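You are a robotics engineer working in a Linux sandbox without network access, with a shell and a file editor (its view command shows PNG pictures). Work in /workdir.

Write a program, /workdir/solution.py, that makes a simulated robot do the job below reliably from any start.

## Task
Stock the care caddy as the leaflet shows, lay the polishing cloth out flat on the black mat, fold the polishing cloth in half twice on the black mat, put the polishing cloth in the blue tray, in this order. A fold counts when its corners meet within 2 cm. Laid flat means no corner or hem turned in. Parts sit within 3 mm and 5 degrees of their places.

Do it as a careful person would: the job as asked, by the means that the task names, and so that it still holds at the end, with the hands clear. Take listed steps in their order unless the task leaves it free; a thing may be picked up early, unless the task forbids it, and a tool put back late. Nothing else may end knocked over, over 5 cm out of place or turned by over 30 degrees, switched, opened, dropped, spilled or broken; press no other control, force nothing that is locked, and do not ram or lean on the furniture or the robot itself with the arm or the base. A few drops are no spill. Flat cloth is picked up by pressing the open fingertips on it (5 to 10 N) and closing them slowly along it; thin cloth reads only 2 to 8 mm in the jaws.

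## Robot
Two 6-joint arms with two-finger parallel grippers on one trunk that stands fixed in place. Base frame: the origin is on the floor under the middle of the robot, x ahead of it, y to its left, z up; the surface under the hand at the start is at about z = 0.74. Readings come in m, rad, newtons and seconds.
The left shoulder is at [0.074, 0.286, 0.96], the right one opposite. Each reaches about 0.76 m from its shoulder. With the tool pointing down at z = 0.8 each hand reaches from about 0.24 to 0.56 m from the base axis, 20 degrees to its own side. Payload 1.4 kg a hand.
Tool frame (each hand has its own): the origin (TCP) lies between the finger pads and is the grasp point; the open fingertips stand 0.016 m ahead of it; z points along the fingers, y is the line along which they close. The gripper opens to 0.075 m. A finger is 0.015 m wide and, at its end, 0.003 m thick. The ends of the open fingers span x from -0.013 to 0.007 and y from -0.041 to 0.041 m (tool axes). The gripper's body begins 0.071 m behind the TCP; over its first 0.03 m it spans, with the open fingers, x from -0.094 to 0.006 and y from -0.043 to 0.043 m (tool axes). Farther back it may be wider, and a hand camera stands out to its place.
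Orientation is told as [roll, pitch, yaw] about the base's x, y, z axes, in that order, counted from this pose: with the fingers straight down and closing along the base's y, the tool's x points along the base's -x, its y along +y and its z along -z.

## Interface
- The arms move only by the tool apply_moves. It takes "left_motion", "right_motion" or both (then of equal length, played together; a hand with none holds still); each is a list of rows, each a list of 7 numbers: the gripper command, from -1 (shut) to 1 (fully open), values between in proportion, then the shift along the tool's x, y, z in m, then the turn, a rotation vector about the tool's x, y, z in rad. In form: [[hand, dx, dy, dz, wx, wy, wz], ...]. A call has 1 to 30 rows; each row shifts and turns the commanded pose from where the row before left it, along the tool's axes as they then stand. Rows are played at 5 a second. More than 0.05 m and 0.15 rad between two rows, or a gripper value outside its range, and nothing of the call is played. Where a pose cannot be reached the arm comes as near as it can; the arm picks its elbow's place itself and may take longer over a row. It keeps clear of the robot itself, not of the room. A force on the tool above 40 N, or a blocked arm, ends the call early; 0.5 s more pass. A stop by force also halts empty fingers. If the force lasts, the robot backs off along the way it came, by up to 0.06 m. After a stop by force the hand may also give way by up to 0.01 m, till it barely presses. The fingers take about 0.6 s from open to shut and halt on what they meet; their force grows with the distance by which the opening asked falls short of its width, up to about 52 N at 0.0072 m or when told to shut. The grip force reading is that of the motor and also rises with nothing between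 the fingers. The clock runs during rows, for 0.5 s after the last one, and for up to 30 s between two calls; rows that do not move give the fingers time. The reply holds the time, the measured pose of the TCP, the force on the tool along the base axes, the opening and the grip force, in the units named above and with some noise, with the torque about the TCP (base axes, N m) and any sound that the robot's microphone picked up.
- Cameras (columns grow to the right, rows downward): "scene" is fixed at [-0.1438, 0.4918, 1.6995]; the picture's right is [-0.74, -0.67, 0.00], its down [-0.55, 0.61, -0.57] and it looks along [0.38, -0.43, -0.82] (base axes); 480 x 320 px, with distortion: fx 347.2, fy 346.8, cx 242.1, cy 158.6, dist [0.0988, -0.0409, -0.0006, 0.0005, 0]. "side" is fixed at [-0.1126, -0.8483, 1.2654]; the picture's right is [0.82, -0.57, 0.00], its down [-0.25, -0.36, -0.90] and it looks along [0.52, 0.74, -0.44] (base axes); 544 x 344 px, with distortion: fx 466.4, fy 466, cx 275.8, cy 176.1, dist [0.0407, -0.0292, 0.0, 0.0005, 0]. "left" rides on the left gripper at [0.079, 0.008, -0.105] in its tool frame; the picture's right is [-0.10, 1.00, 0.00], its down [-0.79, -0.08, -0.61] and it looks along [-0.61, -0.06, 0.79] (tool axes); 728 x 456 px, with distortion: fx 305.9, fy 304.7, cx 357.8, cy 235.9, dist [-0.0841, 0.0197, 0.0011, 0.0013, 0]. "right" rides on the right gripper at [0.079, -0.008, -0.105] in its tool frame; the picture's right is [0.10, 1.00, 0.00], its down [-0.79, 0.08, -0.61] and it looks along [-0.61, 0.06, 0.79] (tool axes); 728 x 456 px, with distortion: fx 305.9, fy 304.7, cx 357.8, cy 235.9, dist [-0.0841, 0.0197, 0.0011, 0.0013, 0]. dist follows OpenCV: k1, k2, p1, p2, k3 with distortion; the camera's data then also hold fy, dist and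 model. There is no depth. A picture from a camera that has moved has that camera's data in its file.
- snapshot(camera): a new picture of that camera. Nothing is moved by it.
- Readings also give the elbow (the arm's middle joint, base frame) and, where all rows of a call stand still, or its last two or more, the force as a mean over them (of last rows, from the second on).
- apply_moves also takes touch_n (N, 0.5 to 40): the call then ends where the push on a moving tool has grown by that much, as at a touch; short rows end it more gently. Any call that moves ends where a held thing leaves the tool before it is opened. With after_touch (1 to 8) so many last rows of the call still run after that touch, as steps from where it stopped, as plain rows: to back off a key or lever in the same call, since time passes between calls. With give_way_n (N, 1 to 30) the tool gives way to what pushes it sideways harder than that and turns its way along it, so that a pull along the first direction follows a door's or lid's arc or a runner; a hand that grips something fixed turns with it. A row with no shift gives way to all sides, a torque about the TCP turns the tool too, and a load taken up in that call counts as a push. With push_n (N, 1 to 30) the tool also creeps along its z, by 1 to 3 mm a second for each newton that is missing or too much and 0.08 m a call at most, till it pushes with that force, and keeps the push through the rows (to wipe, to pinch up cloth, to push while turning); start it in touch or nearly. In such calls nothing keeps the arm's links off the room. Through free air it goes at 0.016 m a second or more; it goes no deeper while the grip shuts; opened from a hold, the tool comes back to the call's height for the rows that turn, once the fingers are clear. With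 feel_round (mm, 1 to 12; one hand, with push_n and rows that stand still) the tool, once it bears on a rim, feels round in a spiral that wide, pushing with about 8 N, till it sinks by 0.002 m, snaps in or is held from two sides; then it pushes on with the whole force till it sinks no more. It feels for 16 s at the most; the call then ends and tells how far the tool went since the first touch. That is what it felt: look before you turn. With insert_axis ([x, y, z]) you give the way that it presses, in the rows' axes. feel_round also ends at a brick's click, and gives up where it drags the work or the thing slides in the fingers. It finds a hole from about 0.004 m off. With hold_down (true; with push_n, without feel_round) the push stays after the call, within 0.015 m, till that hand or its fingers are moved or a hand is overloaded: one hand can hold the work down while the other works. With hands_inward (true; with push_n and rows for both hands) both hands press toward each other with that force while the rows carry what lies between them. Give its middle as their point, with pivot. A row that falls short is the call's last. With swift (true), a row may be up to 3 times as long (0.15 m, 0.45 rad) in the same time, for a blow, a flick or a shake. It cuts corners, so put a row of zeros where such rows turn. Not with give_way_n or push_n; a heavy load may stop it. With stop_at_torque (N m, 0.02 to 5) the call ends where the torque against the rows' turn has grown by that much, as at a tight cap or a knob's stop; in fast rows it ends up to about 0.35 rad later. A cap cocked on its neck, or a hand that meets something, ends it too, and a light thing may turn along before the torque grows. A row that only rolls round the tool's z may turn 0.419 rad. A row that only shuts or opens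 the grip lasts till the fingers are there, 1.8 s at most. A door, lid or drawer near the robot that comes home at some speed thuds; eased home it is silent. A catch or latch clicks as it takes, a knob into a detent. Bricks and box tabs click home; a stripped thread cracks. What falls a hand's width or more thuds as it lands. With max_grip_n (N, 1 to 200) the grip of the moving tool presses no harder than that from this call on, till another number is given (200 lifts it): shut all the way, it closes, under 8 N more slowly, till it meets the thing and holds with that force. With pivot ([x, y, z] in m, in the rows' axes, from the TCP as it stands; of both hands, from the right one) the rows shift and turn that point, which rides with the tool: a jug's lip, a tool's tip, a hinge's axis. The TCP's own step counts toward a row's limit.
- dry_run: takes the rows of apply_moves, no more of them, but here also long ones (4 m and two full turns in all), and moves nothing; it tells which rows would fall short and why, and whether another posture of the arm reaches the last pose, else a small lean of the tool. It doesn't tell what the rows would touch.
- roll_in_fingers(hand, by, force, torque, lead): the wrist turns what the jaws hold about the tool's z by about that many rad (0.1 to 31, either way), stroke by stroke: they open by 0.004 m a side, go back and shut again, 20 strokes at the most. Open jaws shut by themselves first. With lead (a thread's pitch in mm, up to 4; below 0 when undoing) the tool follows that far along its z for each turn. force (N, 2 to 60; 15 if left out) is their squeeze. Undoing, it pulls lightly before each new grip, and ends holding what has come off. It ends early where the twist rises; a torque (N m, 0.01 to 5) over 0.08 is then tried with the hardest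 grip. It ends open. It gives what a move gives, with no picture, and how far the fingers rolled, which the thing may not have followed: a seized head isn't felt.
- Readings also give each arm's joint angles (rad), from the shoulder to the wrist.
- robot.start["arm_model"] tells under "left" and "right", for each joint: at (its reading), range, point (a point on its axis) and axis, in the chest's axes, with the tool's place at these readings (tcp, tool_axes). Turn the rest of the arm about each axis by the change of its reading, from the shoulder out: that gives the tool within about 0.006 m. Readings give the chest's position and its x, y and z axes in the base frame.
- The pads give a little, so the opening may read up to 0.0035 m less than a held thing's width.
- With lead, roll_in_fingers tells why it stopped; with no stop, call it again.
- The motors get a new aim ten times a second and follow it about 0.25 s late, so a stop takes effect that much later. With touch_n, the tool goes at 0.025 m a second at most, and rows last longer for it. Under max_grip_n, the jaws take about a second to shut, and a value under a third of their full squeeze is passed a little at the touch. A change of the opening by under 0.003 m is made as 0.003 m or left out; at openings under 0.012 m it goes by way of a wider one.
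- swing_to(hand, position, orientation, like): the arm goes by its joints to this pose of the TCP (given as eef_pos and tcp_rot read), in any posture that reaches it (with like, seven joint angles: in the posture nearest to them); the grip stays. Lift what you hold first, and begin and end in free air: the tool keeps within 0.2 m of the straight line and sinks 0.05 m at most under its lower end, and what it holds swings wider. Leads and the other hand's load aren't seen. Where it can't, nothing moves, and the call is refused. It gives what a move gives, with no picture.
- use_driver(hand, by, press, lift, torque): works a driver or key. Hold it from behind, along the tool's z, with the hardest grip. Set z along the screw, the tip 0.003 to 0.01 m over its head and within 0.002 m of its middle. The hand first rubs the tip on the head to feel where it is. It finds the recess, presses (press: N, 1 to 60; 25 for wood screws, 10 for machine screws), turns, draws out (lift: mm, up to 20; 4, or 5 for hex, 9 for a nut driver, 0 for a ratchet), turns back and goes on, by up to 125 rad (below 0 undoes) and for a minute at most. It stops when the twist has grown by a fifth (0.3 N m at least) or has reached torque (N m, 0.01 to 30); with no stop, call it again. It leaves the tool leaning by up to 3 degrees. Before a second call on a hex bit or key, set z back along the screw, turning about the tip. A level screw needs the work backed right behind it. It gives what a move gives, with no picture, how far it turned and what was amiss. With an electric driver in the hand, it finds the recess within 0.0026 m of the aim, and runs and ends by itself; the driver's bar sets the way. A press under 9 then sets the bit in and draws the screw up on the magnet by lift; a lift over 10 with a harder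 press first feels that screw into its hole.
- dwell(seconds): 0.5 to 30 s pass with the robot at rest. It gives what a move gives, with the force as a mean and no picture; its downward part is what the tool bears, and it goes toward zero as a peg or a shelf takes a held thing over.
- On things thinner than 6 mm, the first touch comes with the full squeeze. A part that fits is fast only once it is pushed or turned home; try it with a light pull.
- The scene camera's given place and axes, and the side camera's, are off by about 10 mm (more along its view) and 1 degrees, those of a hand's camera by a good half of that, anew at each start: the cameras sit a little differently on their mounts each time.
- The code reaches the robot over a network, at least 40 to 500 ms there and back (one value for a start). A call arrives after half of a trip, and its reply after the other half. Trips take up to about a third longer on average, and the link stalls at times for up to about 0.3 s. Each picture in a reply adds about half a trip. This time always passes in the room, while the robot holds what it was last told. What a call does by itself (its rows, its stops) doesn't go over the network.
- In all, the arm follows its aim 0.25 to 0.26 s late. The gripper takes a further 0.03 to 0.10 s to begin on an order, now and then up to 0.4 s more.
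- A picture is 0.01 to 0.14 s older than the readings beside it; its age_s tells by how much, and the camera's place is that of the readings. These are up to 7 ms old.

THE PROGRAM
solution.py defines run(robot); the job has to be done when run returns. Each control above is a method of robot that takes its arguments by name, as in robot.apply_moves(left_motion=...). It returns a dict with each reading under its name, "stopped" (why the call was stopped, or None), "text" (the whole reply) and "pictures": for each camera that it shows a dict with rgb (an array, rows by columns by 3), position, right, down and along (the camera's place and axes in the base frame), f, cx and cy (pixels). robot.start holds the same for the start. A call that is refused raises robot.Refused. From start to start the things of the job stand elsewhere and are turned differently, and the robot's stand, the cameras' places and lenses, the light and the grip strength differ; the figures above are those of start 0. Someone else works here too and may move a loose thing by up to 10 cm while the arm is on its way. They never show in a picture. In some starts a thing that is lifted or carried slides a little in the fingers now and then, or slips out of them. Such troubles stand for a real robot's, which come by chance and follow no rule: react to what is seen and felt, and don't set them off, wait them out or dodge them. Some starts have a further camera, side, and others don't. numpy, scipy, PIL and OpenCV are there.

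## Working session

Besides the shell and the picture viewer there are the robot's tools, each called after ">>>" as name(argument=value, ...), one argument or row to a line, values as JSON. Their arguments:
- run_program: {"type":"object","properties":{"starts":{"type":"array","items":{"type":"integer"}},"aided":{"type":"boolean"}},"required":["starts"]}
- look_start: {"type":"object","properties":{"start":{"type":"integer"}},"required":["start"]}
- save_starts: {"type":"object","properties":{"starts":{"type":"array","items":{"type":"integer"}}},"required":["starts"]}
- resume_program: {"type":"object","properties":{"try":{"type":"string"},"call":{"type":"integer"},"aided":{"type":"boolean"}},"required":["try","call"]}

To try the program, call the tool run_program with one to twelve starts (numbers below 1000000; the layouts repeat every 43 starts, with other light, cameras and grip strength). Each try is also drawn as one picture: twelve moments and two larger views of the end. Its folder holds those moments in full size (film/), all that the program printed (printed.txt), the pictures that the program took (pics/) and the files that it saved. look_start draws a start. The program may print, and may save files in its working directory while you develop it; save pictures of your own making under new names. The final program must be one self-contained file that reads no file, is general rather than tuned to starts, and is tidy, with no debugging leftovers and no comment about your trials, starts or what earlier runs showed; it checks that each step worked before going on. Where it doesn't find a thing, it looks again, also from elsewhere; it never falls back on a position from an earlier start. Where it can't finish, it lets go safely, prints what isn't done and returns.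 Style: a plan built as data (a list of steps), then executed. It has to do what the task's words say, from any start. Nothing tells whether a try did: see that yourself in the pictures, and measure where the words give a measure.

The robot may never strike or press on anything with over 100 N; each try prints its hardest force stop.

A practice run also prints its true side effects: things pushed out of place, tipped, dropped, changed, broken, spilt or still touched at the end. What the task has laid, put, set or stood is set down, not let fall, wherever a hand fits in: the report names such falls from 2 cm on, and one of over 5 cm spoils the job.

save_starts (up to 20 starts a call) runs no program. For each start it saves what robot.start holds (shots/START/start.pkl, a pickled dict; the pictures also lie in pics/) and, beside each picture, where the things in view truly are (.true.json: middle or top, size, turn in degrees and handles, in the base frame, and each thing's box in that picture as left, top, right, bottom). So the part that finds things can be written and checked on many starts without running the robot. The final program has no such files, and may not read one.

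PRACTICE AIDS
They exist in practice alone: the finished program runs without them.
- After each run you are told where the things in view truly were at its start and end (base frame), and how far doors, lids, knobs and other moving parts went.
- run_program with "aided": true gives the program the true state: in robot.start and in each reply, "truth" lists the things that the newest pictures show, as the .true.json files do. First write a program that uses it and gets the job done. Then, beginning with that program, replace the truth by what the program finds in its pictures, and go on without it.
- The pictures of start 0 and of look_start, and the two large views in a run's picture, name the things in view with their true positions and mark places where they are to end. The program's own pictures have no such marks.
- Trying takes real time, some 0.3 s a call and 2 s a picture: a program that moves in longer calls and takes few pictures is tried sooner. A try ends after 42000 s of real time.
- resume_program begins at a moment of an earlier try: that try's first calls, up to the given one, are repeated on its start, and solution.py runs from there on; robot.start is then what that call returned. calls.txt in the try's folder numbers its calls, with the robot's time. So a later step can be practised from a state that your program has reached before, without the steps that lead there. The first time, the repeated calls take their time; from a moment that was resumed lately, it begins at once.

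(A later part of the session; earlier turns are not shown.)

```bash
cd /workdir && cat dev/x_sim.py && cat dev/hooks.py dev/x_dev.py && cat dev/t_f.py
```

```text
def g1(h, psi=45, C=None, W=45):
    cell, quad, psi = h.cell, h.quad, math.radians(psi)
    C = np.clip([0.40, 0.0, MAT_Z], h.middle - [0.025, 0.03, 0], h.middle + [0.025, 0.03, 0]) if C is None else at_height(C, MAT_Z)
    def tracks(side):
        sign = h.hands[side].sign; hem = quad.corners[h.HEMS[side]].mean(0); point = at_height(hem + 0.017*unit(quad.middle - hem), MAT_Z)
        half = apart(point, quad.middle) + 0.003; end = C - 0.045*level(psi); mid = at_height(quad.middle, MAT_Z); top = end + h.FIRST_LAYING[0][0]*level(psi)
        st = [(mid + z*UP, quad.yaw) for z in (0.07, 0.14)] + [(mid + s*(top - mid) + 0.185*UP, quad.yaw + s*(psi - quad.yaw)) for s in (0.2, 0.6)] + [(end + b*level(psi) + z*UP, psi) for b, z in h.FIRST_LAYING]
        out = []
        for askew, lean in itertools.product((0.0, 0.2, 0.4), (0.15, 0.27, 0.0)):
            turn = -sign*(math.pi/2 - askew); first = with_tips_at(point, tool_axes(quad.yaw + turn, lean))
            poses = [cell.leaning(side, p + sign*half*level(y + math.pi/2), tool_axes(y + turn, lean), width=0.01) for p, y in st]
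            if cell.room_at(side, first, W/1000) > 0.002 and not any(p is None for p in poses): out.append(Track(side, Grasp(point, level(quad.yaw - sign*math.pi/2)), 3*askew + abs(lean - 0.15), [first] + poses))
        return out
    team = h.pick(h.teams({s: tracks(s) for s in SIDES}, 8)); say('   g1', [(round(t.cost, 2), [round(math.degrees(math.acos(-p[2, 2]))) for p in t.poses]) for t in team])
    h.hover({t.side: t.poses[0] for t in team}, W/1000, 0.11)
    h.pinch_middles(team, W/1000, 7.0, 0.017, tries=1)
    h.carry({t.side: t.poses[1:] for t in team})
    h.let_go(dict.fromkeys(SIDES, level(psi)), wipe=0.025)
def facing(h, pl, pr, width, radial=False):
    """left and right poses on two points of a ridge, leaning toward each other"""
    c = h.cell; found = []
    for side, p, q in (('left', pl, pr), ('right', pr, pl)):
        opts = []
        for lean in np.radians(range(10, 50, 5)):
            axes = tool_axes(heading(q - p), lean); pose = c.leaning(side, p, axes, width=width) if radial else with_tips_at(p, axes)
            if pose is not None and c.room_at(side, pose, width) > 0.002: opts.append((math.acos(-pose[2, 2])**2, pose, c.bulk_at(side, [pose], width)))
        found.append(opts)
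    for l, r in sorted(itertools.product(*found), key=lambda pair: pair[0][0] + pair[1][0]):
        if between(l[2], r[2]).min() > 0.008: return l[1], r[1]
    raise Hindered(f'no pair {I(pl)} {I(pr)} {[len(f) for f in found]}')
def g2(h, W=50, F=9.0, so=13, sf=17, lay=None, bias=0, endx=0.32, psi2=90, fold='right'):
    cell, quad = h.cell, h.quad; lay = lay or h.SECOND_LAYING
    i = int(np.argmin(quad.size)); across = level(quad.yaw + i*math.pi/2); across = across*np.sign(across[1]); depth = quad.size[i]
    ins = dict(left=so/1000, right=sf/1000) if fold == 'right' else dict(left=sf/1000, right=so/1000)
    P = {s: at_height(quad.middle + h.hands[s].sign*(depth/2 - ins[s])*across, MAT_Z) for s in SIDES}
    poses = dict(zip(SIDES, facing(h, P['left'], P['right'], W/1000))); say('   g2 heading', round(math.degrees(heading(across))), [round(math.degrees(math.acos(-p[2, 2]))) for p in poses.values()])
    h.hover(poses, W/1000, 0.09)
    for s in SIDES:
        inward = -h.hands[s].sign*across; r, l, out = h.reaches(h.close_up(s, quad.middle, 0.26), P[s], inward)
        poses[s] = shifted(poses[s], ((l - r)/2 - h.hands[s].sign*bias/1000)*np.cross(UP, inward) + np.nan_to_num(ins[s] - out)*inward); say('   aim', s[0], I([r, l, np.nan_to_num(out)]))
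    k0 = corners(); h.pinch(poses, W/1000, F, 0.025); along = np.cross(across, UP)
    for s in SIDES:
        tag('st got ' + s[0])
        try: say('   got', s[0], I(h.reaches(h.close_up(s, quad.middle, 0.26), cell.tips(s), -h.hands[s].sign*across)[:2]), 'w', round(h.hands[s].width*1000, 1), 'tips', I(cell.tips(s) - tips_of(poses[s])))
        except Hindered as e: say(e)
    k = corners(); o = cell.tips('left' if fold == 'right' else 'right'); say('   true', I((k - o) @ along), 'moved', I((k - k0) @ along), I((k - k0) @ across), 'z', I(k[:, 2] - MAT_Z))
    a, b = tips_of(poses['left']), tips_of(poses['right']); mid, half, yaw, psi2 = (a + b)/2, apart(a, b)/2, heading(a - b), math.radians(psi2)
    back = level(psi2 - math.pi/2); end = np.array([max(h.middle[0] - 0.135, endx), np.clip(0, h.middle[1] - 0.08, h.middle[1] + 0.08), MAT_Z]); top = end + lay[0][0]*back
    st = [(mid + z*UP, yaw) for z in (0.06, 0.12)] + [(mid + s*(top - mid) + 0.165*UP, yaw + s*(psi2 - yaw)) for s in (0.2, 0.6)] + [(end + bk*back + z*UP, psi2) for bk, z in lay]
    pairs = [facing(h, p + half*level(y), p - half*level(y), 0.004, True) for p, y in st]; ways = dict(zip(SIDES, map(list, zip(*pairs))))
    say('   leans', [[round(math.degrees(math.acos(-p[2, 2]))) for p in w] for w in ways.values()])
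    h.carry({s: w[:5] for s, w in ways.items()}); stage(h, 'right', 'hang')
    h.carry({s: w[5:] for s, w in ways.items()}); stage(h, 'right', 'laid')
    h.let_go(dict.fromkeys(SIDES, back), 0.035, wipe=0.025)
def astride(h, pf, pn, width, tilts, leans=(range(0, 65, 5), range(-20, 45, 5)), want=(10, 10), far='left'):
    """poses closing along the line between a far and a near point"""
    c = h.cell; yaw = heading(pf - pn); found = {}
    for side, p, way, ls, w in ((far, pf, 1, leans[0], want[0]), (other_side(far), pn, -1, leans[1], want[1])):
        g = np.array(list(itertools.product(tilts, ls)), float); r = np.radians(g)
        poses = with_tips_at(p, rot(np.outer(way*r[:, 0], level(yaw + math.pi/2))) @ tool_axes(np.full(len(g), yaw - h.hands[side].sign*math.pi/2), r[:, 1]))
        ok = c.room_at(side, raised(poses, 0.002), width) > 0.002
        found[side] = [((l - w)**2 + 2*(t - tilts[0])**2, pose, c.bulk_at(side, [pose], width), (int(t), int(l))) for (t, l), pose in zip(g[ok], poses[ok])]
    for l, r in sorted(itertools.product(found['left'], found['right']), key=lambda pair: pair[0][0] + pair[1][0]):
        if between(l[2], r[2]).min() > 0.008: _STATE.setdefault('pairs', []).append((l[3], r[3])); return l[1], r[1]
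    raise Hindered(f'no pair {I(pf)} {I(pn)} {[len(f) for f in found.values()]}')
def g3(h, d=26, gap=8, tilt=7, F=8.0, lay=None, bias=0, stop=False, spread=0, want=(45, -10), stay=1.0):
    cell, quad = h.cell, h.quad; lay = lay or h.SECOND_LAYING; ahead = level(quad.yaw); along = np.cross(UP, ahead); W = (d + gap)/1000; d = d/1000
    way = dict(left=1, right=-1); inner = {s: at_height(quad.middle + way[s]*(quad.size[0]/2 - d)*ahead, MAT_Z + 0.002) for s in SIDES}
    astride(h, inner['left'], inner['right'], 0.004, (tilt,)); leans = [[p[1]] for p in _STATE['pairs'][-1]]
    poses = dict(zip(SIDES, astride(h, inner['left'] + W/2*ahead, inner['right'] - W/2*ahead, W, (tilt,), leans))); say('   g3', _STATE.pop('pairs'))
    h.hover(poses, W, 0.09)
    for s in SIDES:
        tag('st over ' + s[0]); cloth = h.close_up(s, quad.middle, 0.26); p = tips_of(poses[s]); o = cloth.outline[cloth.free] - p; k = corners()
        edge = o[(np.abs(o @ along) < 0.05) & (np.abs(o @ ahead) < 0.05)] @ ahead * way[s]; mid = k.mean(0)
        poses[s] = shifted(poses[s], (np.median(edge) - (d - W/2))*way[s]*ahead + ((mid - p) @ along - bias/1000)*along); say('   aim', s[0], len(edge), I(np.median(edge)), I((mid - p) @ along))
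    k0 = corners(); h.press(poses, F); tag('st down'); [cell.look(s) for s in SIDES]
    ws = np.r_[np.linspace(W, 0.005, 6)[1:], 0.005, 0.005]
    paths = {s: [(shifted(h.hands[s].goal, -stay*(W - w)/2*way[s]*ahead), grip_for(w) if i < 5 else -1.0) for i, w in enumerate(ws)] for s in SIDES}
    if cell.rig.play(paths): cell.set_grips(dict.fromkeys(SIDES, -1.0), 3)
    poses = {s: shifted(poses[s], -(stay*(W - 0.005)/2 - spread/2000)*way[s]*ahead) for s in SIDES}
    cell.move({s: raised(p, 0.03) for s, p in poses.items()}, speed=0.1, persist=True); tag('st got'); [cell.look(s) for s in SIDES]
    k = corners(); say('   w', I([h.hands[s].width for s in SIDES]), 'true', I((k - cell.tips('left')) @ along), 'moved', I((k - k0) @ along), I((k - k0) @ ahead), 'z', I(k[:, 2] - MAT_Z), 'tips', [I(cell.tips(s) - tips_of(poses[s])) for s in SIDES])
    if stop: return
    far, near = tips_of(poses['left']), tips_of(poses['right']); middle, half, yaw = (far + near)/2, apart(far, near)/2, heading(far - near)
    run = np.clip(0.0, h.middle[1] + 0.1, h.middle[1] + 0.12) - middle[1]
    st = [(0.0, 0.08, yaw/2, (20, 20)), ((run - lay[0][0])/2, 0.13, 0.0, (30, 10))] + [(run - b, z, 0.0, want) for b, z in lay]
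    pairs = [astride(h, *[middle + [0, y, z] + w*half*level(t) for w in (1, -1)], 0.004, (tilt, 0, -10, 15, 25), want=wn) for y, z, t, wn in st]; say('  ', str(_STATE.pop('pairs')).replace(' ', ''))
    ways = dict(zip(SIDES, map(list, zip(*pairs))))
    h.carry({s: w[:3] for s, w in ways.items()}); stage(h, 'right', 'hang')
    h.carry({s: w[3:] for s, w in ways.items()}); stage(h, 'right', 'laid')
    cell.rig.play({s: [(shifted(h.hands[s].goal, w/2*way[s]*level(0)), grip_for(w)) for w in (0.01, 0.02, 0.03, 0.04, 0.04)] for s in SIDES})
    cell.shift({s: 0.008*UP + 0.015*way[s]*level(0) + [0, 0.02, 0] for s in SIDES}, speed=0.06); h.lift_off(SIDES)

# ---------------- development hooks ----------------
import pickle, time, os, sys, traceback
np.set_printoptions(precision=3, suppress=True, linewidth=200)
_LOG = open('log.txt', 'w')
_STATE = dict(calls=0, truth={}, t0=time.time(), shots=0, t=0)
def say(*a):
    print(f"[{_STATE['calls']} t{_STATE['t']} r{time.time()-_STATE['t0']:.0f}]", *a, file=_LOG, flush=True)
def TR(name='polishing cloth'):
    return _STATE['truth'].get(name)
class Spy:
    def __init__(self, robot):
        self._r = robot; self.start = robot.start; self.Refused = robot.Refused
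        _STATE['truth'].update({t['name']: t for t in robot.start.get('truth', [])})
    def __getattr__(self, name):
        f = getattr(self._r, name)
        def call(**kw):
            r = f(**kw); _STATE['calls'] += 1; _STATE['t'] = r.get('t', _STATE['t'])
            _STATE['truth'].update({t['name']: t for t in r.get('truth', [])})
            odd = {k: v for k, v in r.items() if k not in ('text', 'truth', 'pictures', 't', 'taken') and not k.startswith(('left_', 'right_', 'chest')) and 'joints allow' not in k and k != 'stops so far' and v is not None}
            if odd and name != 'dry_run': say('   note', name, {k: v for k, v in kw.items() if 'motion' not in k}, str(odd)[:330])
            if name == 'dry_run' and 'short' in r['text']: print(_STATE['calls'], 'DRY', {k: v for k, v in odd.items()}, file=_CALLS, flush=True)
            return r
        return call
    def __getstate__(self): return dict(start=self.start)
    def __setstate__(self, d): self.__dict__.update(d); self._r = None
_look = Cell.look
def _spy_look(self, side, *a, **k):
    v = _look(self, side, *a, **k); _STATE['shots'] += 1
    os.makedirs('views', exist_ok=True)
    v.name = f"{_STATE['calls']:03d}_{side}"
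    d = {k: x for k, x in v.__dict__.items() if k not in ('images', 'hidden', 'rgb')}
    d['png'] = cv2.imencode('.png', v.rgb)[1]; d['hid'] = np.packbits(v.hidden); d['truth'] = dict(_STATE['truth']); d['tag'] = _STATE.get('tag')
    d['tools'] = {s: self.pose(s) for s in SIDES}; d['widths'] = {s: self.hands[s].width for s in SIDES}; d['mat'] = None if self.mat is None else self.mat.place
    pickle.dump(d, open(f'views/{v.name}.pkl', 'wb'))
    return v
Cell.look = _spy_look
def tag(t): _STATE['tag'] = t
_CALLS = open('calls.log', 'w')
_take = Rig.take
def _spy_take(self, reply):
    r = _take(self, reply); c = _STATE.get('cell')
    if c: print(_STATE['calls'], _STATE['t'], sys._getframe(2).f_code.co_name, *[f"{s[0]} tips {((c.tips(s) - MAT_Z*UP)*1000).round().astype(int).tolist()} aim {((h.aim - h.pose)[:3, 3]*1000).round().astype(int).tolist()} F {h.force.round(1).tolist()} w {h.width*1000:.1f} tilt {c.pose(s)[2, 1]*1000:.0f} |".replace(', ', ',') for s, h in self.hands.items()], file=_CALLS, flush=True)
    return r
Rig.take = _spy_take
_cell = Cell.__init__
def _spy_cell(self, robot): _cell(self, robot); _STATE['cell'] = self
Cell.__init__ = _spy_cell

I = lambda v: str((np.array(v)*1000).round().astype(int).tolist()).replace(' ', '')
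def corners(): return np.array(TR()['own_corners'])
def label(g):
    if not isinstance(g, Grasp) or not TR(): return g if not isinstance(g, Grasp) else '?'
    d = np.linalg.norm((corners() - g.tip)[:, :2], axis=1); return f"{np.argmin(d)}{'' if np.sort(d)[1] > 0.035 else '+'}" if d.min() < 0.022 else '-'
def short_trace(): return ' | '.join(l.strip()[-70:] for l in traceback.format_exc().splitlines() if ('File' in l and 'solution' in l) or 'Error' in l)[-500:]
def state(h, t):
    if h.quad is None: return
    k = corners(); D = np.linalg.norm(k[:, None]-k[None], axis=2); f, q = h.seen, h.quad; more = ''
    if f.area > 0.06 or t[0] != 'S':
        ids = [int(np.argmin(np.linalg.norm(k-p, axis=1))) for p in q.corners]
        more = f"sides {I(q.sides)} fill {q.fill:.3f} dent {I(q.dent)} yaw {math.degrees(q.yaw):.0f} "
        if t[0] == 'S': more += f"off {I((q.middle-h.best_place())[:2])} miss {I(q.missing)} blunt {I(q.blunt)} true {I([(k[i]-p)@w for i, p, w in zip(ids, q.corners, q.inwards)])} z {I(k[ids, 2]-0.744)}"
        else: more += f"box {I(q.box)} mat {int(h.on_mat())} " + (f"at {I(k - k.mean(0))} " if D.max() < 0.12 else '') + "MEET " + str({f'{i}{j}': int(D[i, j]*1000) for i in range(4) for j in range(i) if D[i, j] < 0.12}).replace(' ', '').replace("'", '')
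        if t[0] == 'T': more += f" tray {I(np.abs(h.in_tray_axes(f.outline)).max(0))} mid {I(h.in_tray_axes(f.middle))} top {TR()['top_z']}"
    say('STATE', t, f"open {TR()['lies_open']} area {f.area:.4f}", more); checkpoint(h.cell, h)
def checkpoint(c, h=None):
    os.makedirs('ck', exist_ok=True)
    st = {k: v for k, v in c.rig.robot.start.items() if k != 'pictures'}
    if not os.path.exists('ck/start.pkl'): pickle.dump(dict(st, pictures={s: c.rig.robot.start['pictures'][s] for s in SIDES}), open('ck/start.pkl', 'wb'))
    more = dict(things={n: (type(t).__name__, t.__dict__) for n, t in c.room.things.items()}, tray=c.tray.place, caddy=c.caddy.place)
    k = _STATE['stocking']; more['loose'] = [p.name for p in k.loose]; more['poses'] = {p.name: v for p, v in k.poses.items()}
    pickle.dump(dict(hands={s: {k: v for k, v in h.__dict__.items() if k != 'arm'} for s, h in c.hands.items()}, errors={s: a.errors for s, a in c.arms.items()},
                     sightings=pickle.dumps([]), mat=c.mat.place, truth=dict(_STATE['truth']), calls=_STATE['calls'], **more), open(f"ck/{_STATE['calls']}.pkl", 'wb'))
def parts_by_truth(c):
    for p in PARTS:
        if TR(p.name): c.room.things[p.name] = p.post(standing(at_height(TR(p.name)['centre'], TR(p.name)['foot_top_z'][0])))
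_KINDS = {'lay the': 'S', 'find the polishing': 'S', 'fold the polishing cloth in half again': 'G', 'fold the': 'F', 'put the': 'T'}
def kind(step): return next((v for k, v in _KINDS.items() if step.name.startswith(k)), None)
def begin(step):
    _STATE['n'] = _STATE.get('n', -1) + (kind(step) is not None); _STATE['label'] = f"{kind(step)}{_STATE['n']}" if kind(step) else ''
    tag(('over ' if step.name.startswith('find the pol') else 'do ') + _STATE['label'] if kind(step) else 'survey' if step.name.startswith('find') else 'stock')
def tag(t): _STATE['tag'] = 'over ' + _STATE['label'] if t == 'over' else t
def after(step):
    if kind(step) and TR(): state(_STATE['cloth'], _STATE['label'])
    elif not kind(step) and _STATE['cell'].caddy is not None: checkpoint(_STATE['cell'])
_WORDS = next((l.split()[1:] for l in open('/workdir/dev/resume.txt') if l.strip() and l.split()[0] == os.path.basename(os.getcwd())[:3]), [])
def first_step(plan):
    c, h, k = _STATE['cell'], plan[6].actions[0][1].__self__, plan[1].put_down.__self__; _STATE.update(cloth=h, stocking=k)
    if _WORDS == ['cloth']:
        tag('survey'); c.survey(); parts_by_truth(c); return 6
    if not _WORDS: return 0
    d = pickle.load(open(f'/workdir/runs/{_WORDS[0]}/ck/{_WORDS[1]}.pkl', 'rb'))
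    for s in SIDES: 'probe' in _WORDS[2] or c.hands[s].__dict__.update(d['hands'][s]); c.arms[s].errors = d['errors'][s]
    c.mat, c.tray, c.caddy = Mat(d['mat']), Tray(d['tray']), Caddy(d['caddy']); _STATE['truth'] = d['truth']; _STATE['calls'] = d['calls']
    for n, (cls, x) in d['things'].items(): t = globals()[cls].__new__(globals()[cls]); t.__dict__.update(x); c.room.things[n] = t
    if 'loose' in d: k.loose = [p for p in PARTS if p.name in d['loose']]; k.poses = {p: d['poses'][p.name] for p in PARTS if p.name in d['poses']}
    def look(t='S'): _STATE['label'] = t + 'r'; tag('over'); h.find_in_tray() if t == 'T' else h.find(); state(h, t + 'r'); tag('do')
    def upto(n): del plan[n:]
    for n in ' '.join(_WORDS[2:]).split(';'):
        try: result = eval(n, dict(globals(), c=c, h=h, k=k, look=look, plan=plan, upto=upto))
        except Exception: say('ERROR', short_trace()); result = None
    return result if type(result) is int else len(plan)
def probe(h, places):
    c = h.cell; x, y, _ = h.middle
    c.travel({side: c.stance(side, [max(x - 0.06, 0.27), y + hand.sign * 0.21, 1.06], -hand.sign * 0.9) for side, hand in h.hands.items()}, dict.fromkeys(SIDES, OPEN_WIDTH), rest=1)
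    class Done(Exception): pass
    def stop(poses, *a): raise Done(str({s: (round(math.degrees(heading(p[:3, 1]))) - 90, round(math.degrees(math.acos(-p[2, 2])))) for s, p in poses.items()}))
    h.hover = stop
    for dx, dy, yaw in places:
        q = h.quad = Quad.__new__(Quad); q.yaw = math.radians(yaw); q.middle = h.best_place() + [dx, dy, 0.003]
        q.corners = q.middle + 0.2 * level(q.yaw + np.radians([-135, -45, 45, 135]))
        try: h.fold_once()
        except Done as e: say('ok', dx, dy, yaw, e)
        except Hindered as e: say('no', dx, dy, yaw)
def spans(h, track, point):
    """true distances from a point to the corners on its right and on its left, upper layer first"""
    k = corners(); o = k - point; inw = track.grasp.inward; aside = o @ np.cross(UP, inw); near = o @ inw < 0.09
    return [sorted((round(1000*math.hypot(*o[i, :2])), i) for i in range(4) if near[i] and s*aside[i] > 0) for s in (-1, 1)]
def brief(x): return ' '.join('/'.join(f'{d}({i})' for d, i in sorted(side, key=lambda t: t[1])) for side in x)
def aimed(h, track, right, left, out):
    if TR(): say('   aim', track.side[0], I([right, left, np.nan_to_num(out)]), 'true from aim', brief(spans(h, track, tips_of(track.poses[0]))))
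    _STATE['was'] = _STATE['tag'] if not _STATE['tag'].startswith('st') else _STATE['was']; tag('st ' + _STATE['label'] + track.side[0])
def pinched(h, track, right, left, off):
    tips = h.cell.tips(track.side); tag(_STATE['was']) if track.side == 'right' or _STATE['label'][0] == 'G' else None
    say('   GOT', track.side[0], I([right, left]), f'off {off*1000:.1f} w {h.hands[track.side].width*1000:.1f} tips {((tips - tips_of(track.poses[0])) @ np.cross(UP, track.grasp.inward))*1000:.1f}',
        *(['true', brief(spans(h, track, tips)), 'z', I(corners()[:, 2] - MAT_Z)] if TR() else []))
def stage(h, side, name):
    if not TR(): return
    t = _STATE['tag']; tag('st ' + name); h.cell.look(side); tag(t); k = corners(); o = h.cell.tips('left')
    say('   ST', name, *[f'{i}:' + I(k[i] - o) for i in range(4)], 'w', I([h.hands[s].width for s in SIDES]))
_run = run
def run(robot):
    robot = Spy(robot)
    if len(_WORDS) > 1: robot.start = pickle.load(open(f'/workdir/runs/{_WORDS[0]}/ck/start.pkl', 'rb'))
    try: _run(robot)
    except Exception: say('CRASH', short_trace())
    say('END')
from lib import *
_STATE={}
exec(open('/workdir/dev/x_sim.py').read()); I=lambda v: str((np.array(v)*1000).round().astype(int).tolist())
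c=cell_at(0,(0.453,-0.12)); h=Folding(c)
for far in SIDES:
  print(far,'y=',(-0.15,-0.1,-0.05,0,0.05,0.1,0.15))
  for x in (0.34,0.38,0.41):
    out=[]
    for y in (-0.15,-0.1,-0.05,0,0.05,0.1,0.15):
        p=at_height((x,y),MAT_Z+0.002); d=0.046*level(0)
        try: astride(h,p+d,p-d,0.004,(7,),far=far); out.append('/'.join(str(q[1]) for q in _STATE['pairs'][-1]))
        except Hindered as e: out.append('  -  ')
    print(x,*out)
```

```bash
cd /workdir && cat src/f_cell.py src/e_room.py
```

```text
class Cell:
    """The robot in true coordinates: moves, pictures and the lie of the table."""

    def __init__(self, robot):
        self.rig = Rig(robot)
        self.hands = self.rig.hands
        self.calibration = Calibration(self.rig)
        self.arms = self.calibration.arms
        self.room = Room()
        self.mat = self.tray = self.caddy = None

    def pose(self, side):
        return self.arms[side].now()

    def tips(self, side):
        return tips_of(self.pose(side))

    def radial(self, side, point):
        return heading(np.asarray(point[:2]) - self.hands[side].arm.base[:2])

    def balls(self, side, poses, width):
        arm = self.hands[side].arm
        return arm_balls(arm, arm.solve(poses), width)

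    def bulk(self, side, q, width):
        """The arm's balls both where it truly is and where the robot takes it to be, at one posture or several."""
        model = self.arms[side]
        q = np.atleast_2d(q)
        return arm_balls(model.arm, np.stack([q, q - model.bend(model.loads(q.mean(axis=0)), model.errors)]), width)

    def bulk_at(self, side, poses, width):
        return self.bulk(side, self.hands[side].arm.solve(np.array(poses)), width)

    def room_at(self, side, poses, width, skip=()):
        """How much room the arm has at a pose, or at each of several; -1 where it cannot get there."""
        arm = self.hands[side].arm
        q = arm.solve(poses)
        return np.where(self.arms[side].allows(q), self.room.clearance(arm_balls(arm, q, width), skip), -1.0)

    def leaning(self, side, point, axes, least=0.0, width=0.0):
        """The pose with the fingertips at this point that leans out from these axes no more than it must."""
        leans = least + np.radians(np.arange(0, 86, 5))
        poses = with_tips_at(point, rot(np.outer(leans, level(self.radial(side, point) - math.pi / 2))) @ axes)
        fitting = np.flatnonzero(self.room_at(side, poses, width) > 0.004)
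        return poses[fitting[0]] if len(fitting) else None

    def above(self, side, pose, height):
        """A pose drawn back from this one by that height, leaning out if the arm's reach asks for it."""
        back = -height * unit(pose[:3, 2] - UP)
        found = self.leaning(side, tips_of(pose) + back, pose[:3, :3])
        return self.hands[side].arm.nearest(shifted(pose, back)) if found is None else found

    def stance(self, side, point, yaw=None, least=0.0):
        yaw = self.radial(side, point) if yaw is None else yaw
        pose = self.leaning(side, np.array(point, float), tool_axes(yaw), least)
        if pose is None:
            raise Hindered(f"the {side} hand cannot reach {np.round(point, 2)}")
        return pose

    def home(self, side):
        middle = 0.0 if self.mat is None else self.mat.place[1]
        return self.stance(side, [0.27, middle + self.hands[side].sign * 0.42, 0.98])

    def move(self, goals, grips=None, **options):
        """Moves the hands to true poses, or through lists of them. Returns why it stopped early, or None."""
        readings = {side: [self.arms[side].reading_for(pose) for pose in (goal if isinstance(goal, list) else [goal])]
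                    for side, goal in goals.items()}
        return self.rig.go(readings, grips, **options)

    def can(self, ways, width):
        """Whether the robot itself would let the hands through these poses; a hand with none goes home."""
        paths = {}
        for side in SIDES:
            way = ways.get(side, [self.home(side)])
            point = tips_of(way[0])
            way = [self.stance(side, [max(point[0], 0.28), point[1], max(point[2], 0.88)])] + way
            paths[side] = [(self.arms[side].reading_for(pose), grip_for(width)) for pose in way]
        return self.rig.foresee(paths)

    def shift(self, shifts, grips=None, **options):
        return self.rig.go({side: shifted(self.hands[side].goal, by) for side, by in shifts.items()}, grips, **options)

    def bend(self, side, changes, **options):
        """Turns joints by each of these changes in turn, leaving the others where friction holds them."""
        hand = self.hands[side]
        return self.rig.go({side: list(hand.arm.forward(hand.arm.solve(hand.goal) + np.array(changes)))}, **options)

    def ground(self, point):
        return MAT_Z if np.all(np.abs(apply(inverse(level_frame(self.mat.place)), point)[:2]) < MAT_HALF) else TABLE_Z

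    def set_grips(self, grips, rows=1):
        paths = {}
        for side, grip in grips.items():
            hand = self.hands[side]
            paths[side] = [(hand.goal, g) for g in np.linspace(hand.grip, grip, rows + 1)[1:]]
        return self.rig.play(paths)

    def sweep(self, side, poses):
        """The arm's postures all along its way, by its joints, through these poses."""
        q = self.hands[side].arm.solve(np.array(poses))
        return np.vstack([np.linspace(a, b, 12) for a, b in zip(q, q[1:])])

    def way(self, side, start, goal, width):
        """The shortest of a few ways between two poses that keeps clear of the room."""
        ways = [[goal]]
        for height in (0.86, 0.92, 0.98):
            up, over = [self.leaning(side, at_height(tips_of(pose), max(height, tips_of(pose)[2])), pose[:3, :3], width=width)
                        for pose in (start, goal)]
            ways += [[pose for pose in via if pose is not None] + [goal] for via in ([up], [over], [up, over])]
        ways.append(ways[-1][:1] + [self.home(side)] + ways[-1][1:])
        rooms = []
        for way in ways:
            room = self.room.clearance(arm_balls(self.hands[side].arm, self.sweep(side, [start] + way), width))
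            if room.min() > min(0.02, room[0], room[-1]) - 0.002:
                return way
            rooms.append(room.min())
        return ways[int(np.argmax(rooms))]

    def schedule(self, goals, widths):
        """Stages, each a way for one hand or both, that take the hands to their goals clear of each other."""
        orders = [[goals]] + [[{side: goals[side]} for side in order] for order in (list(goals), list(goals)[::-1])]
        for side in SIDES:
            orders.append([{side: self.home(side)}] + [{s: goals[s]} for s in (other_side(side), side) if s in goals])
        tried = []
        for order in orders:
            now, stages, room = {side: self.pose(side) for side in SIDES}, [], []
            for stage in order:
                ways = {side: self.way(side, now[side], goal, widths[side]) for side, goal in stage.items()}
                legs = max(len(way) for way in ways.values())
                ends = {**now, **stage}
                sweeps = [self.sweep(side, ([now[side]] + ways.get(side, []) + [ends[side]] * legs)[:legs + 1]) for side in SIDES]
                room += list(between(*[self.bulk(side, q, widths[side]) for side, q in zip(SIDES, sweeps)]).min(axis=0))
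                now = ends
                stages.append(ways)
            if min(room) > min(0.015, room[0], room[-1]) - 0.002:
                return stages
            tried.append((min(room), stages))
        return max(tried, key=lambda t: t[0])[1]

    def travel(self, goals, widths=None, speed=0.25, rest=0):
        """Takes the hands through free air to these poses, with their fingers at these widths."""
        grips = {side: grip_for(width) for side, width in (widths or {}).items()}
        for _ in range(3):
            spans = {side: max(hand.width, (widths or {}).get(side, 0.0)) for side, hand in self.hands.items()}
            for stage in self.schedule(goals, spans):
                if self.move(stage, grips, speed=speed, rest=rest, by_joints=True, persist=True):
                    self.shift({side: [0, hand.sign * 0.03, 0.02] for side, hand in self.hands.items()})
                    break
            if all(np.dot(gap(self.pose(side), goal), (1, 0.2)) < 0.03 for side, goal in goals.items()):
                return
        raise Hindered("a hand could not get to where it was sent")

    def withdraw(self):
        self.travel({side: self.home(side) for side in SIDES}, dict.fromkeys(SIDES, OPEN_WIDTH))

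    def is_withdrawn(self):
        return all(gap(self.pose(side), self.home(side))[0] < 0.04 for side in SIDES)

    def look(self, side):
        view = self.arms[side].adopt(View(self.rig.picture(side)))
        other = other_side(side)
        view.hide_balls(*self.balls(other, self.pose(other), self.hands[other].width))
        view.hide_ledge(TRUNK_X + 0.006, TRUNK_Z)
        return view

    def look_at(self, side, point, back, height, yaw=0.0):
        """A picture taken with the open hand this far short of a point, at this height over the table."""
        point = at_height(point, TABLE_Z + height) - back * level(yaw)
        with contextlib.suppress(Hindered):
            self.travel({side: self.stance(side, [max(point[0], 0.25), *point[1:]], yaw)}, {side: OPEN_WIDTH}, rest=1)
        return self.look(side)

    def learn(self, views, landmarks, reaches=(12, 6, 3)):
        """Fits the arms' errors anew, with what these pictures show of the landmarks."""
        for view in views:
            for landmark in landmarks:
                seen = sight(view, landmark, landmark.place, reaches, [0.01] * 3 + [0.02] * 3)
                if seen and seen[2] > 0.5:
                    self.calibration.note(view, landmark, *seen[:2], landmark.place)
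        self.calibration.refit()
        for view in views:
            self.arms[view.side].settle(view)

    def find(self, kind, side, views, hidden=False):
        """The tray or the caddy, on this hand's side of the mat; looks from other places if these pictures do not show it."""
        centre = self.mat.place[:2] + [0.0, self.hands[side].sign * 0.34]
        stances = [(0.03, 0.28, 0.0), (0.1, 0.3, 0.5), (0.1, 0.3, -0.5), (-0.08, 0.24, 0.0)]
        while True:
            score, found = max([(0.0, None)] + [locate(view, kind, centre, 0.19, 30, hidden) for view in views], key=lambda f: f[0])
            if score > 0.3:
                self.room.things[kind.name] = (Rim if kind is Tray else Block)(*found.box())
                return found
            if not stances:
                raise Trouble(f"the {kind.name} was not found")
            views, hidden = [self.look_at(side, centre, *stances.pop(0))], False

    def find_mat(self):
        views = [self.arms[side].adopt(View(self.rig.robot.start["pictures"][side])) for side in SIDES]
        for side in SIDES + (None,):
            score, place = max((match_rectangle(view, Mat, (0.42, 0.0), 0.25) for view in views), key=lambda m: m[0])
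            if score > 0.9:
                self.mat = Mat(place)
                return views
            if side is None:
                raise Trouble("the black mat was not found")
            sign = self.hands[side].sign
            views.append(self.look_at(side, [0.4, sign * 0.12], 0.08, 0.3, -sign * 0.5))

    def survey(self):
        """Finds the mat, learns both arms' errors from views of it, and finds what stands round it."""
        views = self.find_mat()
        middle = self.mat.place
        for back, out, z, lean, turn in [(0.10, 0.20, 0.95, 0, -45), (0.12, 0.13, 1.06, 15, -10),
                                         (0.16, 0.14, 0.93, 0, 30), (-0.02, 0.20, 0.95, 0, -55)]:
            goals = {}
            for side, hand in self.hands.items():
                point = [max(middle[0] - back, 0.27), middle[1] + hand.sign * out, z - 0.016]
                yaw = self.radial(side, point) + hand.sign * math.radians(turn)
                goals[side] = self.stance(side, point, yaw, math.radians(lean))
            self.travel(goals, rest=1)
            views += [self.look(side) for side in SIDES]
        for view in views:
            score, place = match_rectangle(view, Mat, middle, 0.06)
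            seen = score > 0.9 and sight(view, self.mat, place, (25, 14, 8, 4, 3), [0.02] * 3 + [0.05] * 3)
            if seen and seen[2] > 0.5:
                self.calibration.note(view, self.mat, *seen[:2], place)
        self.learn(views, [])
        self.calibration.sightings.clear()
        self.learn(views, [self.mat])
        score, foot = match_leaflet(views, self.mat)
        if score < 0.4:
            score, foot = match_leaflet(views + [self.look_at("right", middle, 0.08, 0.3, 0.0)], self.mat)
        if score >= 0.4:
            sheet = frame(rot(foot[2] * UP) @ rot([0, 0.32, 0]), at_height(foot, TABLE_Z))
            self.room.things["leaflet"] = Block(sheet @ frame(np.eye(3), [0.045, 0, 0.14]), (0.05, LEAFLET_WIDTH / 2 + 0.02, 0.15))
        for side, hand in self.hands.items():
            beside = frame(np.eye(3), [0.5, self.mat.place[1] + hand.sign * 0.79, 0.72])
            self.room.things[side + " bench"] = Block(beside, (0.4, 0.2, 0.1))
        self.tray = self.find(Tray, "left", views)
        self.caddy = self.find(Caddy, "right", views)


# Balls (x, y, z, radius; tool axes) that cover a finger from its inner face outward, and the rest of the hand.
FINGER_BALLS = np.array([[x, y, z, radius] for xs, y, z, radius in [
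    ((0.004, -0.002), 0.0, 0.013, 0.003), ((0.003, -0.005, -0.012), 0.001, 0.0, 0.004),
    ((0.002, -0.010, -0.022), 0.003, -0.013, 0.005), ((-0.001, -0.017, -0.033), 0.008, -0.03, 0.008),
    ((-0.004, -0.026, -0.046), 0.012, -0.052, 0.012)] for x in xs])
HAND_BALLS = np.array([[x, y, -0.083, 0.021] for x in (-0.012, -0.044, -0.076) for y in (-0.03, 0.0, 0.03)] + [
    [-0.044, 0.0, -0.11, 0.042], [-0.044, 0.0, -0.166, 0.045], [-0.044, 0.0, -0.216, 0.05],
    [0.03, 0.0, -0.135, 0.022], [0.085, 0.0, -0.115, 0.026]])
FINGER_BALL_COUNT = 2 * len(FINGER_BALLS)
ARMS_MARGIN = 0.025
TRUNK_X, TRUNK_Z = 0.163, 0.86


def arm_balls(arm, q, width):
    """Middles and radii of balls that cover a hand and its forearm, at one set of joint angles or several."""
    fingers = [FINGER_BALLS * [1, sign, 1, 1] + [0, sign * width / 2, 0, 0] for sign in (-1, 1)]
    balls = np.vstack(fingers + [HAND_BALLS])
    tool, points, _ = arm.chain(q)
    elbow, wrist = points[..., 2:3, :], points[..., 3:4, :]
    forearm = elbow + np.linspace(0, 1, 5)[:, None] * (wrist - elbow)
    return np.concatenate([apply(tool, balls[:, :3]), forearm], -2), np.r_[balls[:, 3], 0.06, 0.042, 0.042, 0.042, 0.04]


def between(first, second):
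    """The least room between the balls of two arms, for each of their postures."""
    distances = np.linalg.norm(first[0][..., :, None, :] - second[0][..., None, :, :], axis=-1)
    return np.min(distances - first[1][:, None] - second[1], axis=(-2, -1)) - ARMS_MARGIN


def beyond(offsets):
    """Distance from a solid, given how far a point lies outside each of its faces."""
    return np.linalg.norm(np.maximum(offsets, 0), axis=-1) + np.minimum(offsets.max(axis=-1), 0)


class Block:
    def __init__(self, pose, half):
        self.pose, self.half = pose, np.array(half, float)

    def distance(self, points):
        return beyond(np.abs(apply(inverse(self.pose), points)) - self.half)

    def corners(self):
        return apply(self.pose, self.half * [[x, y, z] for x in (-1, 1) for y in (-1, 1) for z in (-1, 1)])


class Rim(Block):
    """The four walls of a tray."""

    def distance(self, points):
        inner = np.abs(apply(inverse(self.pose), points))[..., :2] - self.half[:2] + 0.008
        return np.maximum(super().distance(points), -inner.max(axis=-1))


class Post:
    """A cylinder that stands on this pose."""

    def __init__(self, pose, radius, height):
        self.pose, self.radius, self.height = pose, radius, height

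    def distance(self, points):
        x, y, z = np.moveaxis(apply(inverse(self.pose), points), -1, 0)
        return beyond(np.stack([np.hypot(x, y) - self.radius, np.abs(z - self.height / 2) - self.height / 2], -1))

    def corners(self):
        return apply(self.pose, np.vstack([z * UP + self.radius * circle(10) for z in (0.0, self.height)]))


class Room:
    """What the arms must keep clear of; slack is how far they may come into the margin round the robot's own body."""

    BODY = {"robot": Block(standing([TRUNK_X - 0.2, 0.0, TRUNK_Z - 0.2]), (0.208, 0.43, 0.208)),
            "left shoulder": Post(standing([0.06, 0.3, 0.72]), 0.06, 0.3), "right shoulder": Post(standing([0.06, -0.3, 0.72]), 0.06, 0.3)}

    def __init__(self):
        self.things, self.slack = dict(self.BODY), 0.0

    def distance(self, points, skip=()):
        return np.min([thing.distance(points) + self.slack * (name in self.BODY)
                       for name, thing in self.things.items() if name not in skip], axis=0)

    def clearance(self, balls, skip=()):
        middles, radii = balls
        height = middles[..., 2] - MAT_Z
        height[..., :FINGER_BALL_COUNT] += 0.025
        return np.min(np.minimum(height, self.distance(middles, skip)) - radii, axis=-1)
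```

```bash
cd /workdir && cat src/g_cloth_sight.py src/m_plan.py
```

```text
class Tip:
    """A pointed place on the cloth's outline, the way into the cloth from it, and the chance that it is a corner."""

    def __init__(self, point, inward, index, chance=1.0):
        self.point, self.inward, self.index, self.chance = point, inward, index, chance


class Footprint:
    """The cloth as seen from above, put together from pictures."""

    def __init__(self, views, centre, half, z, things=(), step=0.001, walls=()):
        self.grid, self.step = level_grid([*centre[:2], 0], (half, half), step, z), step
        lowest = np.full(self.grid.shape[:2], np.inf, np.float32)
        for view in views:
            pixels = view.project(self.grid)
            hidden = np.any([view.hidden] + [view.covered_by(thing.corners(), 4) for thing in things], axis=0)
            seen = sample((~hidden).astype(np.float32), pixels) > 0.99
            lowest = np.where(seen, np.minimum(lowest, sample(view.cached(clothiness), pixels)), lowest)
        for wall in walls:
            lowest[wall.distance(self.grid) < 0] = 0
        self.known = np.isfinite(lowest)
        mask = cv2.morphologyEx((self.known & (lowest > 1)).astype(np.uint8), cv2.MORPH_OPEN, None)
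        count, labels, stats, _ = cv2.connectedComponentsWithStats(mask)
        self.area, self.middle, self.outline, self.free = 0.0, np.array(centre), np.zeros((0, 3)), np.zeros(0, bool)
        if count > 1:
            self.mask = ndimage.binary_fill_holes(labels == 1 + np.argmax(stats[1:, cv2.CC_STAT_AREA]))
            self.area = self.mask.sum() * step ** 2
            self.middle = self.grid[self.mask].mean(axis=0)
            self.trace()

    def trace(self):
        """The outline, anticlockwise at even steps, and which of its points are truly the cloth's edge."""
        contour = max(cv2.findContours(self.mask.astype(np.uint8), cv2.RETR_EXTERNAL, cv2.CHAIN_APPROX_NONE)[0], key=len)[:, 0]
        free = ndimage.binary_erosion(self.known, iterations=3)[contour[:, 1], contour[:, 0]]
        points = ndimage.gaussian_filter1d(self.grid[contour[:, 1], contour[:, 0]], 1.0, axis=0, mode="wrap")
        if np.cross(points - self.middle, np.roll(points, -1, axis=0) - self.middle)[:, 2].sum() < 0:
            points, free = points[::-1], free[::-1]
        run = np.r_[0, np.cumsum(np.linalg.norm(np.diff(points, axis=0, append=points[:1]), axis=1))]
        at = np.arange(0, run[-1], self.step)
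        self.outline = np.column_stack([np.interp(at, run, np.r_[column, column[0]]) for column in points.T])
        self.free = np.interp(at, run, np.r_[free, free[0]]) > 0.99

    def at(self, index):
        return self.outline[index % len(self.outline)]

    def straight_run(self, index, way, tolerance=0.004):
        """For how many steps the outline runs straight on from a point."""
        best = 0
        for length in range(20, min(320, len(self.outline) // 2), 5):
            piece = self.at(index + way * np.arange(3, length))
            if np.ptp(piece @ np.cross(UP, unit(piece[-1] - piece[0]))) > tolerance + 0.02 * length * self.step:
                break
            best = length
        return best

    def tips(self, span=22, widest=2.3):
        if len(self.outline) < 6 * span:
            return []
        back, ahead = (np.roll(self.outline, k, axis=0) - self.outline for k in (span, -span))
        angles = np.arctan2(np.cross(ahead, back)[:, 2], np.sum(ahead * back, axis=1)) % (2 * math.pi)
        sharpest = angles == ndimage.minimum_filter1d(angles, 2 * span + 1, mode="wrap")
        clear = ndimage.minimum_filter1d(self.free, span + 1, mode="wrap")
        found = []
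        for i in np.flatnonzero(sharpest & clear & (angles < widest)):
            inward = unit(unit(back[i]) + unit(ahead[i]))
            index = i - 8 + np.argmin(self.at(i + np.arange(-8, 9)) @ inward)
            around = self.mask[np.linalg.norm(self.grid - self.at(index), axis=2) < 0.05].mean()
            odds = math.exp(3.8 - 15.5 * around - 2.6 * max(angles[i] - 1.7, 0) + 34 * self.area)
            found.append(Tip(self.at(index), inward, index, odds / (1 + odds)))
        return found

    def hem_chance(self, first, second):
        """The chance that two tips are the ends of one hem."""
        length, count = apart(first.point, second.point), len(self.outline)
        run = abs(wrap(first.index - second.index, count)) * self.step
        beside = (self.outline - first.point) @ np.cross(UP, unit(second.point - first.point))
        odds = 4 * first.chance * second.chance * math.exp(
            -18 * min(beside.max(), -beside.min()) - 40 * max(run - 0.3, 0) - 10 * max(0.26 - length, 0) - 89 * max(length - 0.285, 0))
        return odds / (1 + odds)

    def corner(self, near, inward):
        """Where the two hems that run toward a place would meet, or None if they are not both in view."""
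        offsets, meeting = self.outline[self.free] - near, np.array(near)
        hems = [rot(turn * UP) @ inward for turn in (math.pi / 4, -math.pi / 4)]
        for along, across in (hems, hems[::-1]):
            on_hem = (np.abs(offsets @ along - 0.065) < 0.03) & (np.abs(offsets @ across) < 0.03)
            if on_hem.sum() < 12:
                return None
            meeting += np.median(offsets[on_hem] @ across) * across
        return meeting

    def bluntness(self, near, inward, depth=0.01):
        """How much seems cut off the square corner near a place."""
        offsets = self.grid[self.mask] - near
        within = offsets[np.linalg.norm(offsets, axis=1) < 0.06] @ inward
        return np.sum(within < within.min() + depth) * self.step ** 2 / (2 * depth) - depth / 2 if len(within) else 0.06

    def outermost(self, near, outward, within=0.045):
        """The point of the cloth's edge near a place that lies farthest in a direction, or None if it is not in view."""
        close = np.flatnonzero(np.linalg.norm((self.outline - near)[:, :2], axis=1) < within)
        index = close[np.argmax(self.outline[close] @ outward)] if len(close) else None
        return self.outline[index] if index is not None and self.free[index] and apart(self.outline[index], near) < within - 0.003 else None


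class Quad:
    """The four straight sides that best fit a footprint; its corners go anticlockwise from the near right one."""

    def __init__(self, footprint):
        outline = footprint.outline
        box = cv2.boxPoints(cv2.minAreaRect((outline[:, :2] * 1000).astype(np.float32))) / 1000
        box = np.column_stack([box, outline[:4, 2]])
        box = box[np.argsort(heading(box - box.mean(axis=0)))]
        lines, self.dent = [], 0.0
        for start, end, last in zip(box, np.roll(box, -1, axis=0), np.roll(box, 1, axis=0)):
            along, across = [(outline - start) @ way / (way @ way) for way in (end - start, last - start)]
            on_side = (np.abs(along - 0.5) < 0.36) & (across < 0.5)
            slope, offset = np.polyfit(along[on_side], across[on_side], 1) if on_side.sum() > 10 else (0, 0)
            lines.append(np.cross(*[at_height(start + s * (end - start) + (offset + slope * s) * (last - start), 1) for s in (0, 1)]))
            self.dent = max(self.dent, np.max((across - offset - slope * along)[on_side], initial=0) * apart(start, last))
        meetings = np.cross(lines, np.roll(lines, 1, axis=0))
        self.corners = np.array([at_height(point / point[2], box[0, 2]) for point in meetings])
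        self.middle = self.corners.mean(axis=0)
        edges = np.roll(self.corners, -1, axis=0) - self.corners
        self.sides = np.linalg.norm(edges, axis=1)
        self.inwards = np.array([unit(unit(after) - unit(before)) for after, before in zip(edges, np.roll(edges, 1, axis=0))])
        self.missing = np.array([np.min((outline - corner) @ inward) for corner, inward in zip(self.corners, self.inwards)])
        self.blunt = np.array([footprint.bluntness(corner, inward) for corner, inward in zip(self.corners, self.inwards)])
        self.yaw = heading(edges[0] - edges[2] + np.cross(edges[1] - edges[3], UP))
        self.size = np.array([self.sides[::2].mean(), self.sides[1::2].mean()])
        self.box = np.array([apart(*box[:2]), apart(*box[1:3])])
        self.fill = footprint.area / self.box.prod()


def clothiness(rgb):
    """Over 1 where the picture shows the yellow cloth."""
    yellow = yellowness(rgb)
    logs = log_colours(rgb)
    tint = np.median(np.append(yellow[(np.abs(yellow) < 0.25) & (np.abs(greenness(rgb)) < 0.1)], 0.0))
    glare = np.clip((np.exp(logs[..., :2].min(axis=2)) - 215) / 30, 0, 1)
    needed = 0.30 - 0.24 * glare
    return (np.minimum((yellow - tint) / needed, 3) * (logs[..., 0] > logs[..., 1] - 0.1)).astype(np.float32)


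def always():
    return True


@dataclasses.dataclass
class Step:
    """A step of the job. Each try does the first of its actions whose condition holds, and then looks."""

    name: str
    actions: list
    done: Callable
    tries: int
    look: Callable = always
    put_down: Callable = always
    fall_back: "Step" = None


def make_plan(cell):
    stocking, cloth = Stocking(cell), Folding(cell)
    flat = Step("lay the polishing cloth out flat on the black mat", [(always, cloth.spread)],
                cloth.is_flat, 32, cloth.find, cloth.put_down)
    return [
        Step("find the black mat, the care caddy and the blue tray", [(always, cell.survey)], lambda: cell.caddy is not None, 2),
        *[Step(f"stand the {part.name} in its hole in the care caddy", [(always, partial(stocking.stock, part))],
               partial(stocking.has_stocked, part), 9, put_down=stocking.put_down) for part in PARTS],
        Step("find the polishing cloth", [(always, cloth.find)], lambda: cloth.quad is not None, 2),
        flat,
        Step("fold the polishing cloth in half", [(cloth.is_flat, cloth.fold_once)],
             cloth.is_halved, 2, cloth.find, cloth.put_down, flat),
        Step("fold the polishing cloth in half again", [(cloth.is_halved, cloth.fold_again), (cloth.is_bundle, cloth.square_up)],
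             cloth.is_quartered, 4, cloth.find, cloth.put_down, flat),
        Step("put the polishing cloth in the blue tray", [(cloth.is_over_tray, cloth.centre_in_tray), (cloth.is_bundle, cloth.put_away)],
             cloth.is_in_tray, 4, cloth.find_in_tray, cloth.put_down, flat),
        Step("draw the hands clear", [(always, cell.withdraw)], cell.is_withdrawn, 2),
    ]


def carry_out(step, mishaps):
    """Tries a step till it is seen to be done; true if it is."""
    for _ in range(step.tries):
        action = next((action for applies, action in step.actions if applies()), None)
        if step.done() or action is None:
            break
        begin(step)
        try:
            action()
        except mishaps as mishap:
            print(f"{step.name}: {mishap}"); say('MISHAP', mishap, short_trace() if not isinstance(mishap, Trouble) else '')
            step.put_down()
        tag('over'); step.look(); after(step)
    return step.done()


def run(robot):
    cell = Cell(robot)
    plan, mishaps = make_plan(cell), (Trouble, robot.Refused, ValueError, IndexError)
    index, fresh_starts = first_step(plan), 4
    try:
        while index < len(plan):
            step = plan[index]
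            if carry_out(step, mishaps):
                index += 1
            elif step.fall_back and fresh_starts:
                index, fresh_starts = plan.index(step.fall_back), fresh_starts - 1; say('FALL BACK')
            else:
                raise Trouble("a step could not be finished")
    except mishaps as mishap:
        print(f"Stopped, since {mishap}. Not done: " + "; ".join(step.name for step in plan[index:-1])); say('STOPPED', mishap, short_trace())
        with contextlib.suppress(*mishaps):
            plan[index].put_down()
            cell.withdraw()
```

```bash
cd /workdir && ls -t dev | head -70 | tr '\n' ' '; echo; cut -c1-170 dev/resume.txt | head -80
```

```text
t_f.py resume.txt x_sim.py x_dev.py x_two.py t_sim.py t_two5.py t_two4.py t_two3.py t_two2.py t_turn.py t_two.py st.py hooks.py t_drift.py x_smoke.py t_blunt.py x_e.py x_c.py t_free.py ov.py seq.py vv.py ls.sh t_v.py fake.py x_run.py t.py t_over.py tips.pkl t_tips.py x_stock.py t_plan.py t_tumble.py x_fric.py sv.py cs.sh t_seat.py t_dry.py x_dry.py t_shape.py t_holes.py t_fix.py t_part.py x_g.py x_f.py x_lib.py x_common.py lg.sh x_iron.py x_fold3.py x_fold2.py xs.py x_fold1.py x_cloth5.py t_data.py x_cloth4.py lib.py t_probe4.py balls.npy t_probe2.py t_probe3.py probe_data.pkl t_probe.py x_probe.py x_cloth3.py mk.sh x_cloth2.py t_sur.py t_cal2.py 
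067 055_start10 83 look();f1(h,45,6,-6,False,LEVEL=0);look('F')
068 055_start10 83 look();f1(h,33,6,-6)
069 055_start10 83 look();f1(h,53,6,-6)
070 055_start10 83 look();f1(h,68,6,-6)
071 055_start10 102 look('F');f2(h);look('G')
072 055_start10 102 look('F');f2(h,s1=40,pre=False,W2=60,F2=7);look('G')
073 055_start9 158 look('F');f2(h);look('G')
074 055_start31 168 look('F');f2(h);look('G')
075 055_start10 102 look('F');f3(h)
076 055_start9 158 look('F');f3(h)
077 055_start31 168 look('F');f3(h)
078 055_start10 102 look('F');f4(h)
079 055_start31 168 look('F');f4(h,drag=45)
080 055_start10 102 look('F');f5(h)
081 055_start31 168 look('F');f5(h,drag=40,e=7)
082 055_start10 102 look('F');f5(h,stops=(112,76))
083 055_start10 102 look('F');f6(h);look('G')
084 055_start31 168 look('F');f6(h,drag=30,e=7);look('G')
085 055_start9 158 look('F');f6(h);look('G')
086 055_start10 102 look('F');f7(h,ROLL(100));look('G')
087 055_start31 168 look('F');f7(h,ROLL(100));look('G')
088 055_start31 168 look('F');f8(h);look('G')
089 055_start9 158 look('F');f8(h);look('G')
090 055_start31 168 look('F');f8(h);look('G')
091 055_start9 158 look('F');f8(h);look('G')
092 055_start31 168 look('F');f9(h,e=3);look('G')
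093 055_start9 158 look('F');f9(h,e=4);look('G')
094 055_start9 158 look('F');f10(h,e=4);look('G')
095 055_start10 102 look('F');f10(h,e=4);look('G')
096 055_start31 168 look('F');e1(h,[(0,10,60,12),(-85,18,60,12),(85,7,45,2)]);look('F')
097 055_start10 102 look('F');e1(h,[(0,18,50,10),(-85,7,60,2),(85,7,45,14)]);look('F')
098 055_start31 168 look('F');f11(h,e=4);look('G')
099 055_start9 158 look('F');f11(h,e=4);look('G')
100 055_start10 102 look('F');f11(h,e=4,W1=36);look('G')
101 055_start31 168 look('F');e2(h,[(0,10,55,14,25),(-85,10,55,14,25),(85,15,55,14,25)]);look('F')
102 055_start10 102 look('F');e2(h,[(0,10,55,16,-25),(-85,10,55,16,-25),(85,10,55,16,25)]);look('F')
103 055_start9 158 look('F');e2(h,[(0,10,55,18,25),(-85,10,55,18,-25),(85,10,55,18,0)]);look('F')
104 055_start31 148 look();upto(10);plan[9].__dict__.update(tries=1,fall_back=None);plan[8].__dict__.update(fall_back=None);8
105 104_start31 171 look('G');h.fold_again();look('G')
106 055_start9 141 look();upto(10);plan[9].__dict__.update(tries=1,fall_back=None);plan[8].__dict__.update(fall_back=None);8
107 055_start10 83 look();upto(10);plan[9].__dict__.update(tries=1,fall_back=None);plan[8].__dict__.update(fall_back=None);8
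108 055_start10 83 look();g1(h,55,(0.41,-0.075));look('F');g2(h);look('G')
109 055_start9 141 look();g1(h,55,(0.39,-0.075));look('F');g2(h);look('G')
110 104_start31 171 look('F');g3(h);look('G')
111 055_start10 102 look('F');g3(h,d=30,tilt=6);look('G')
```

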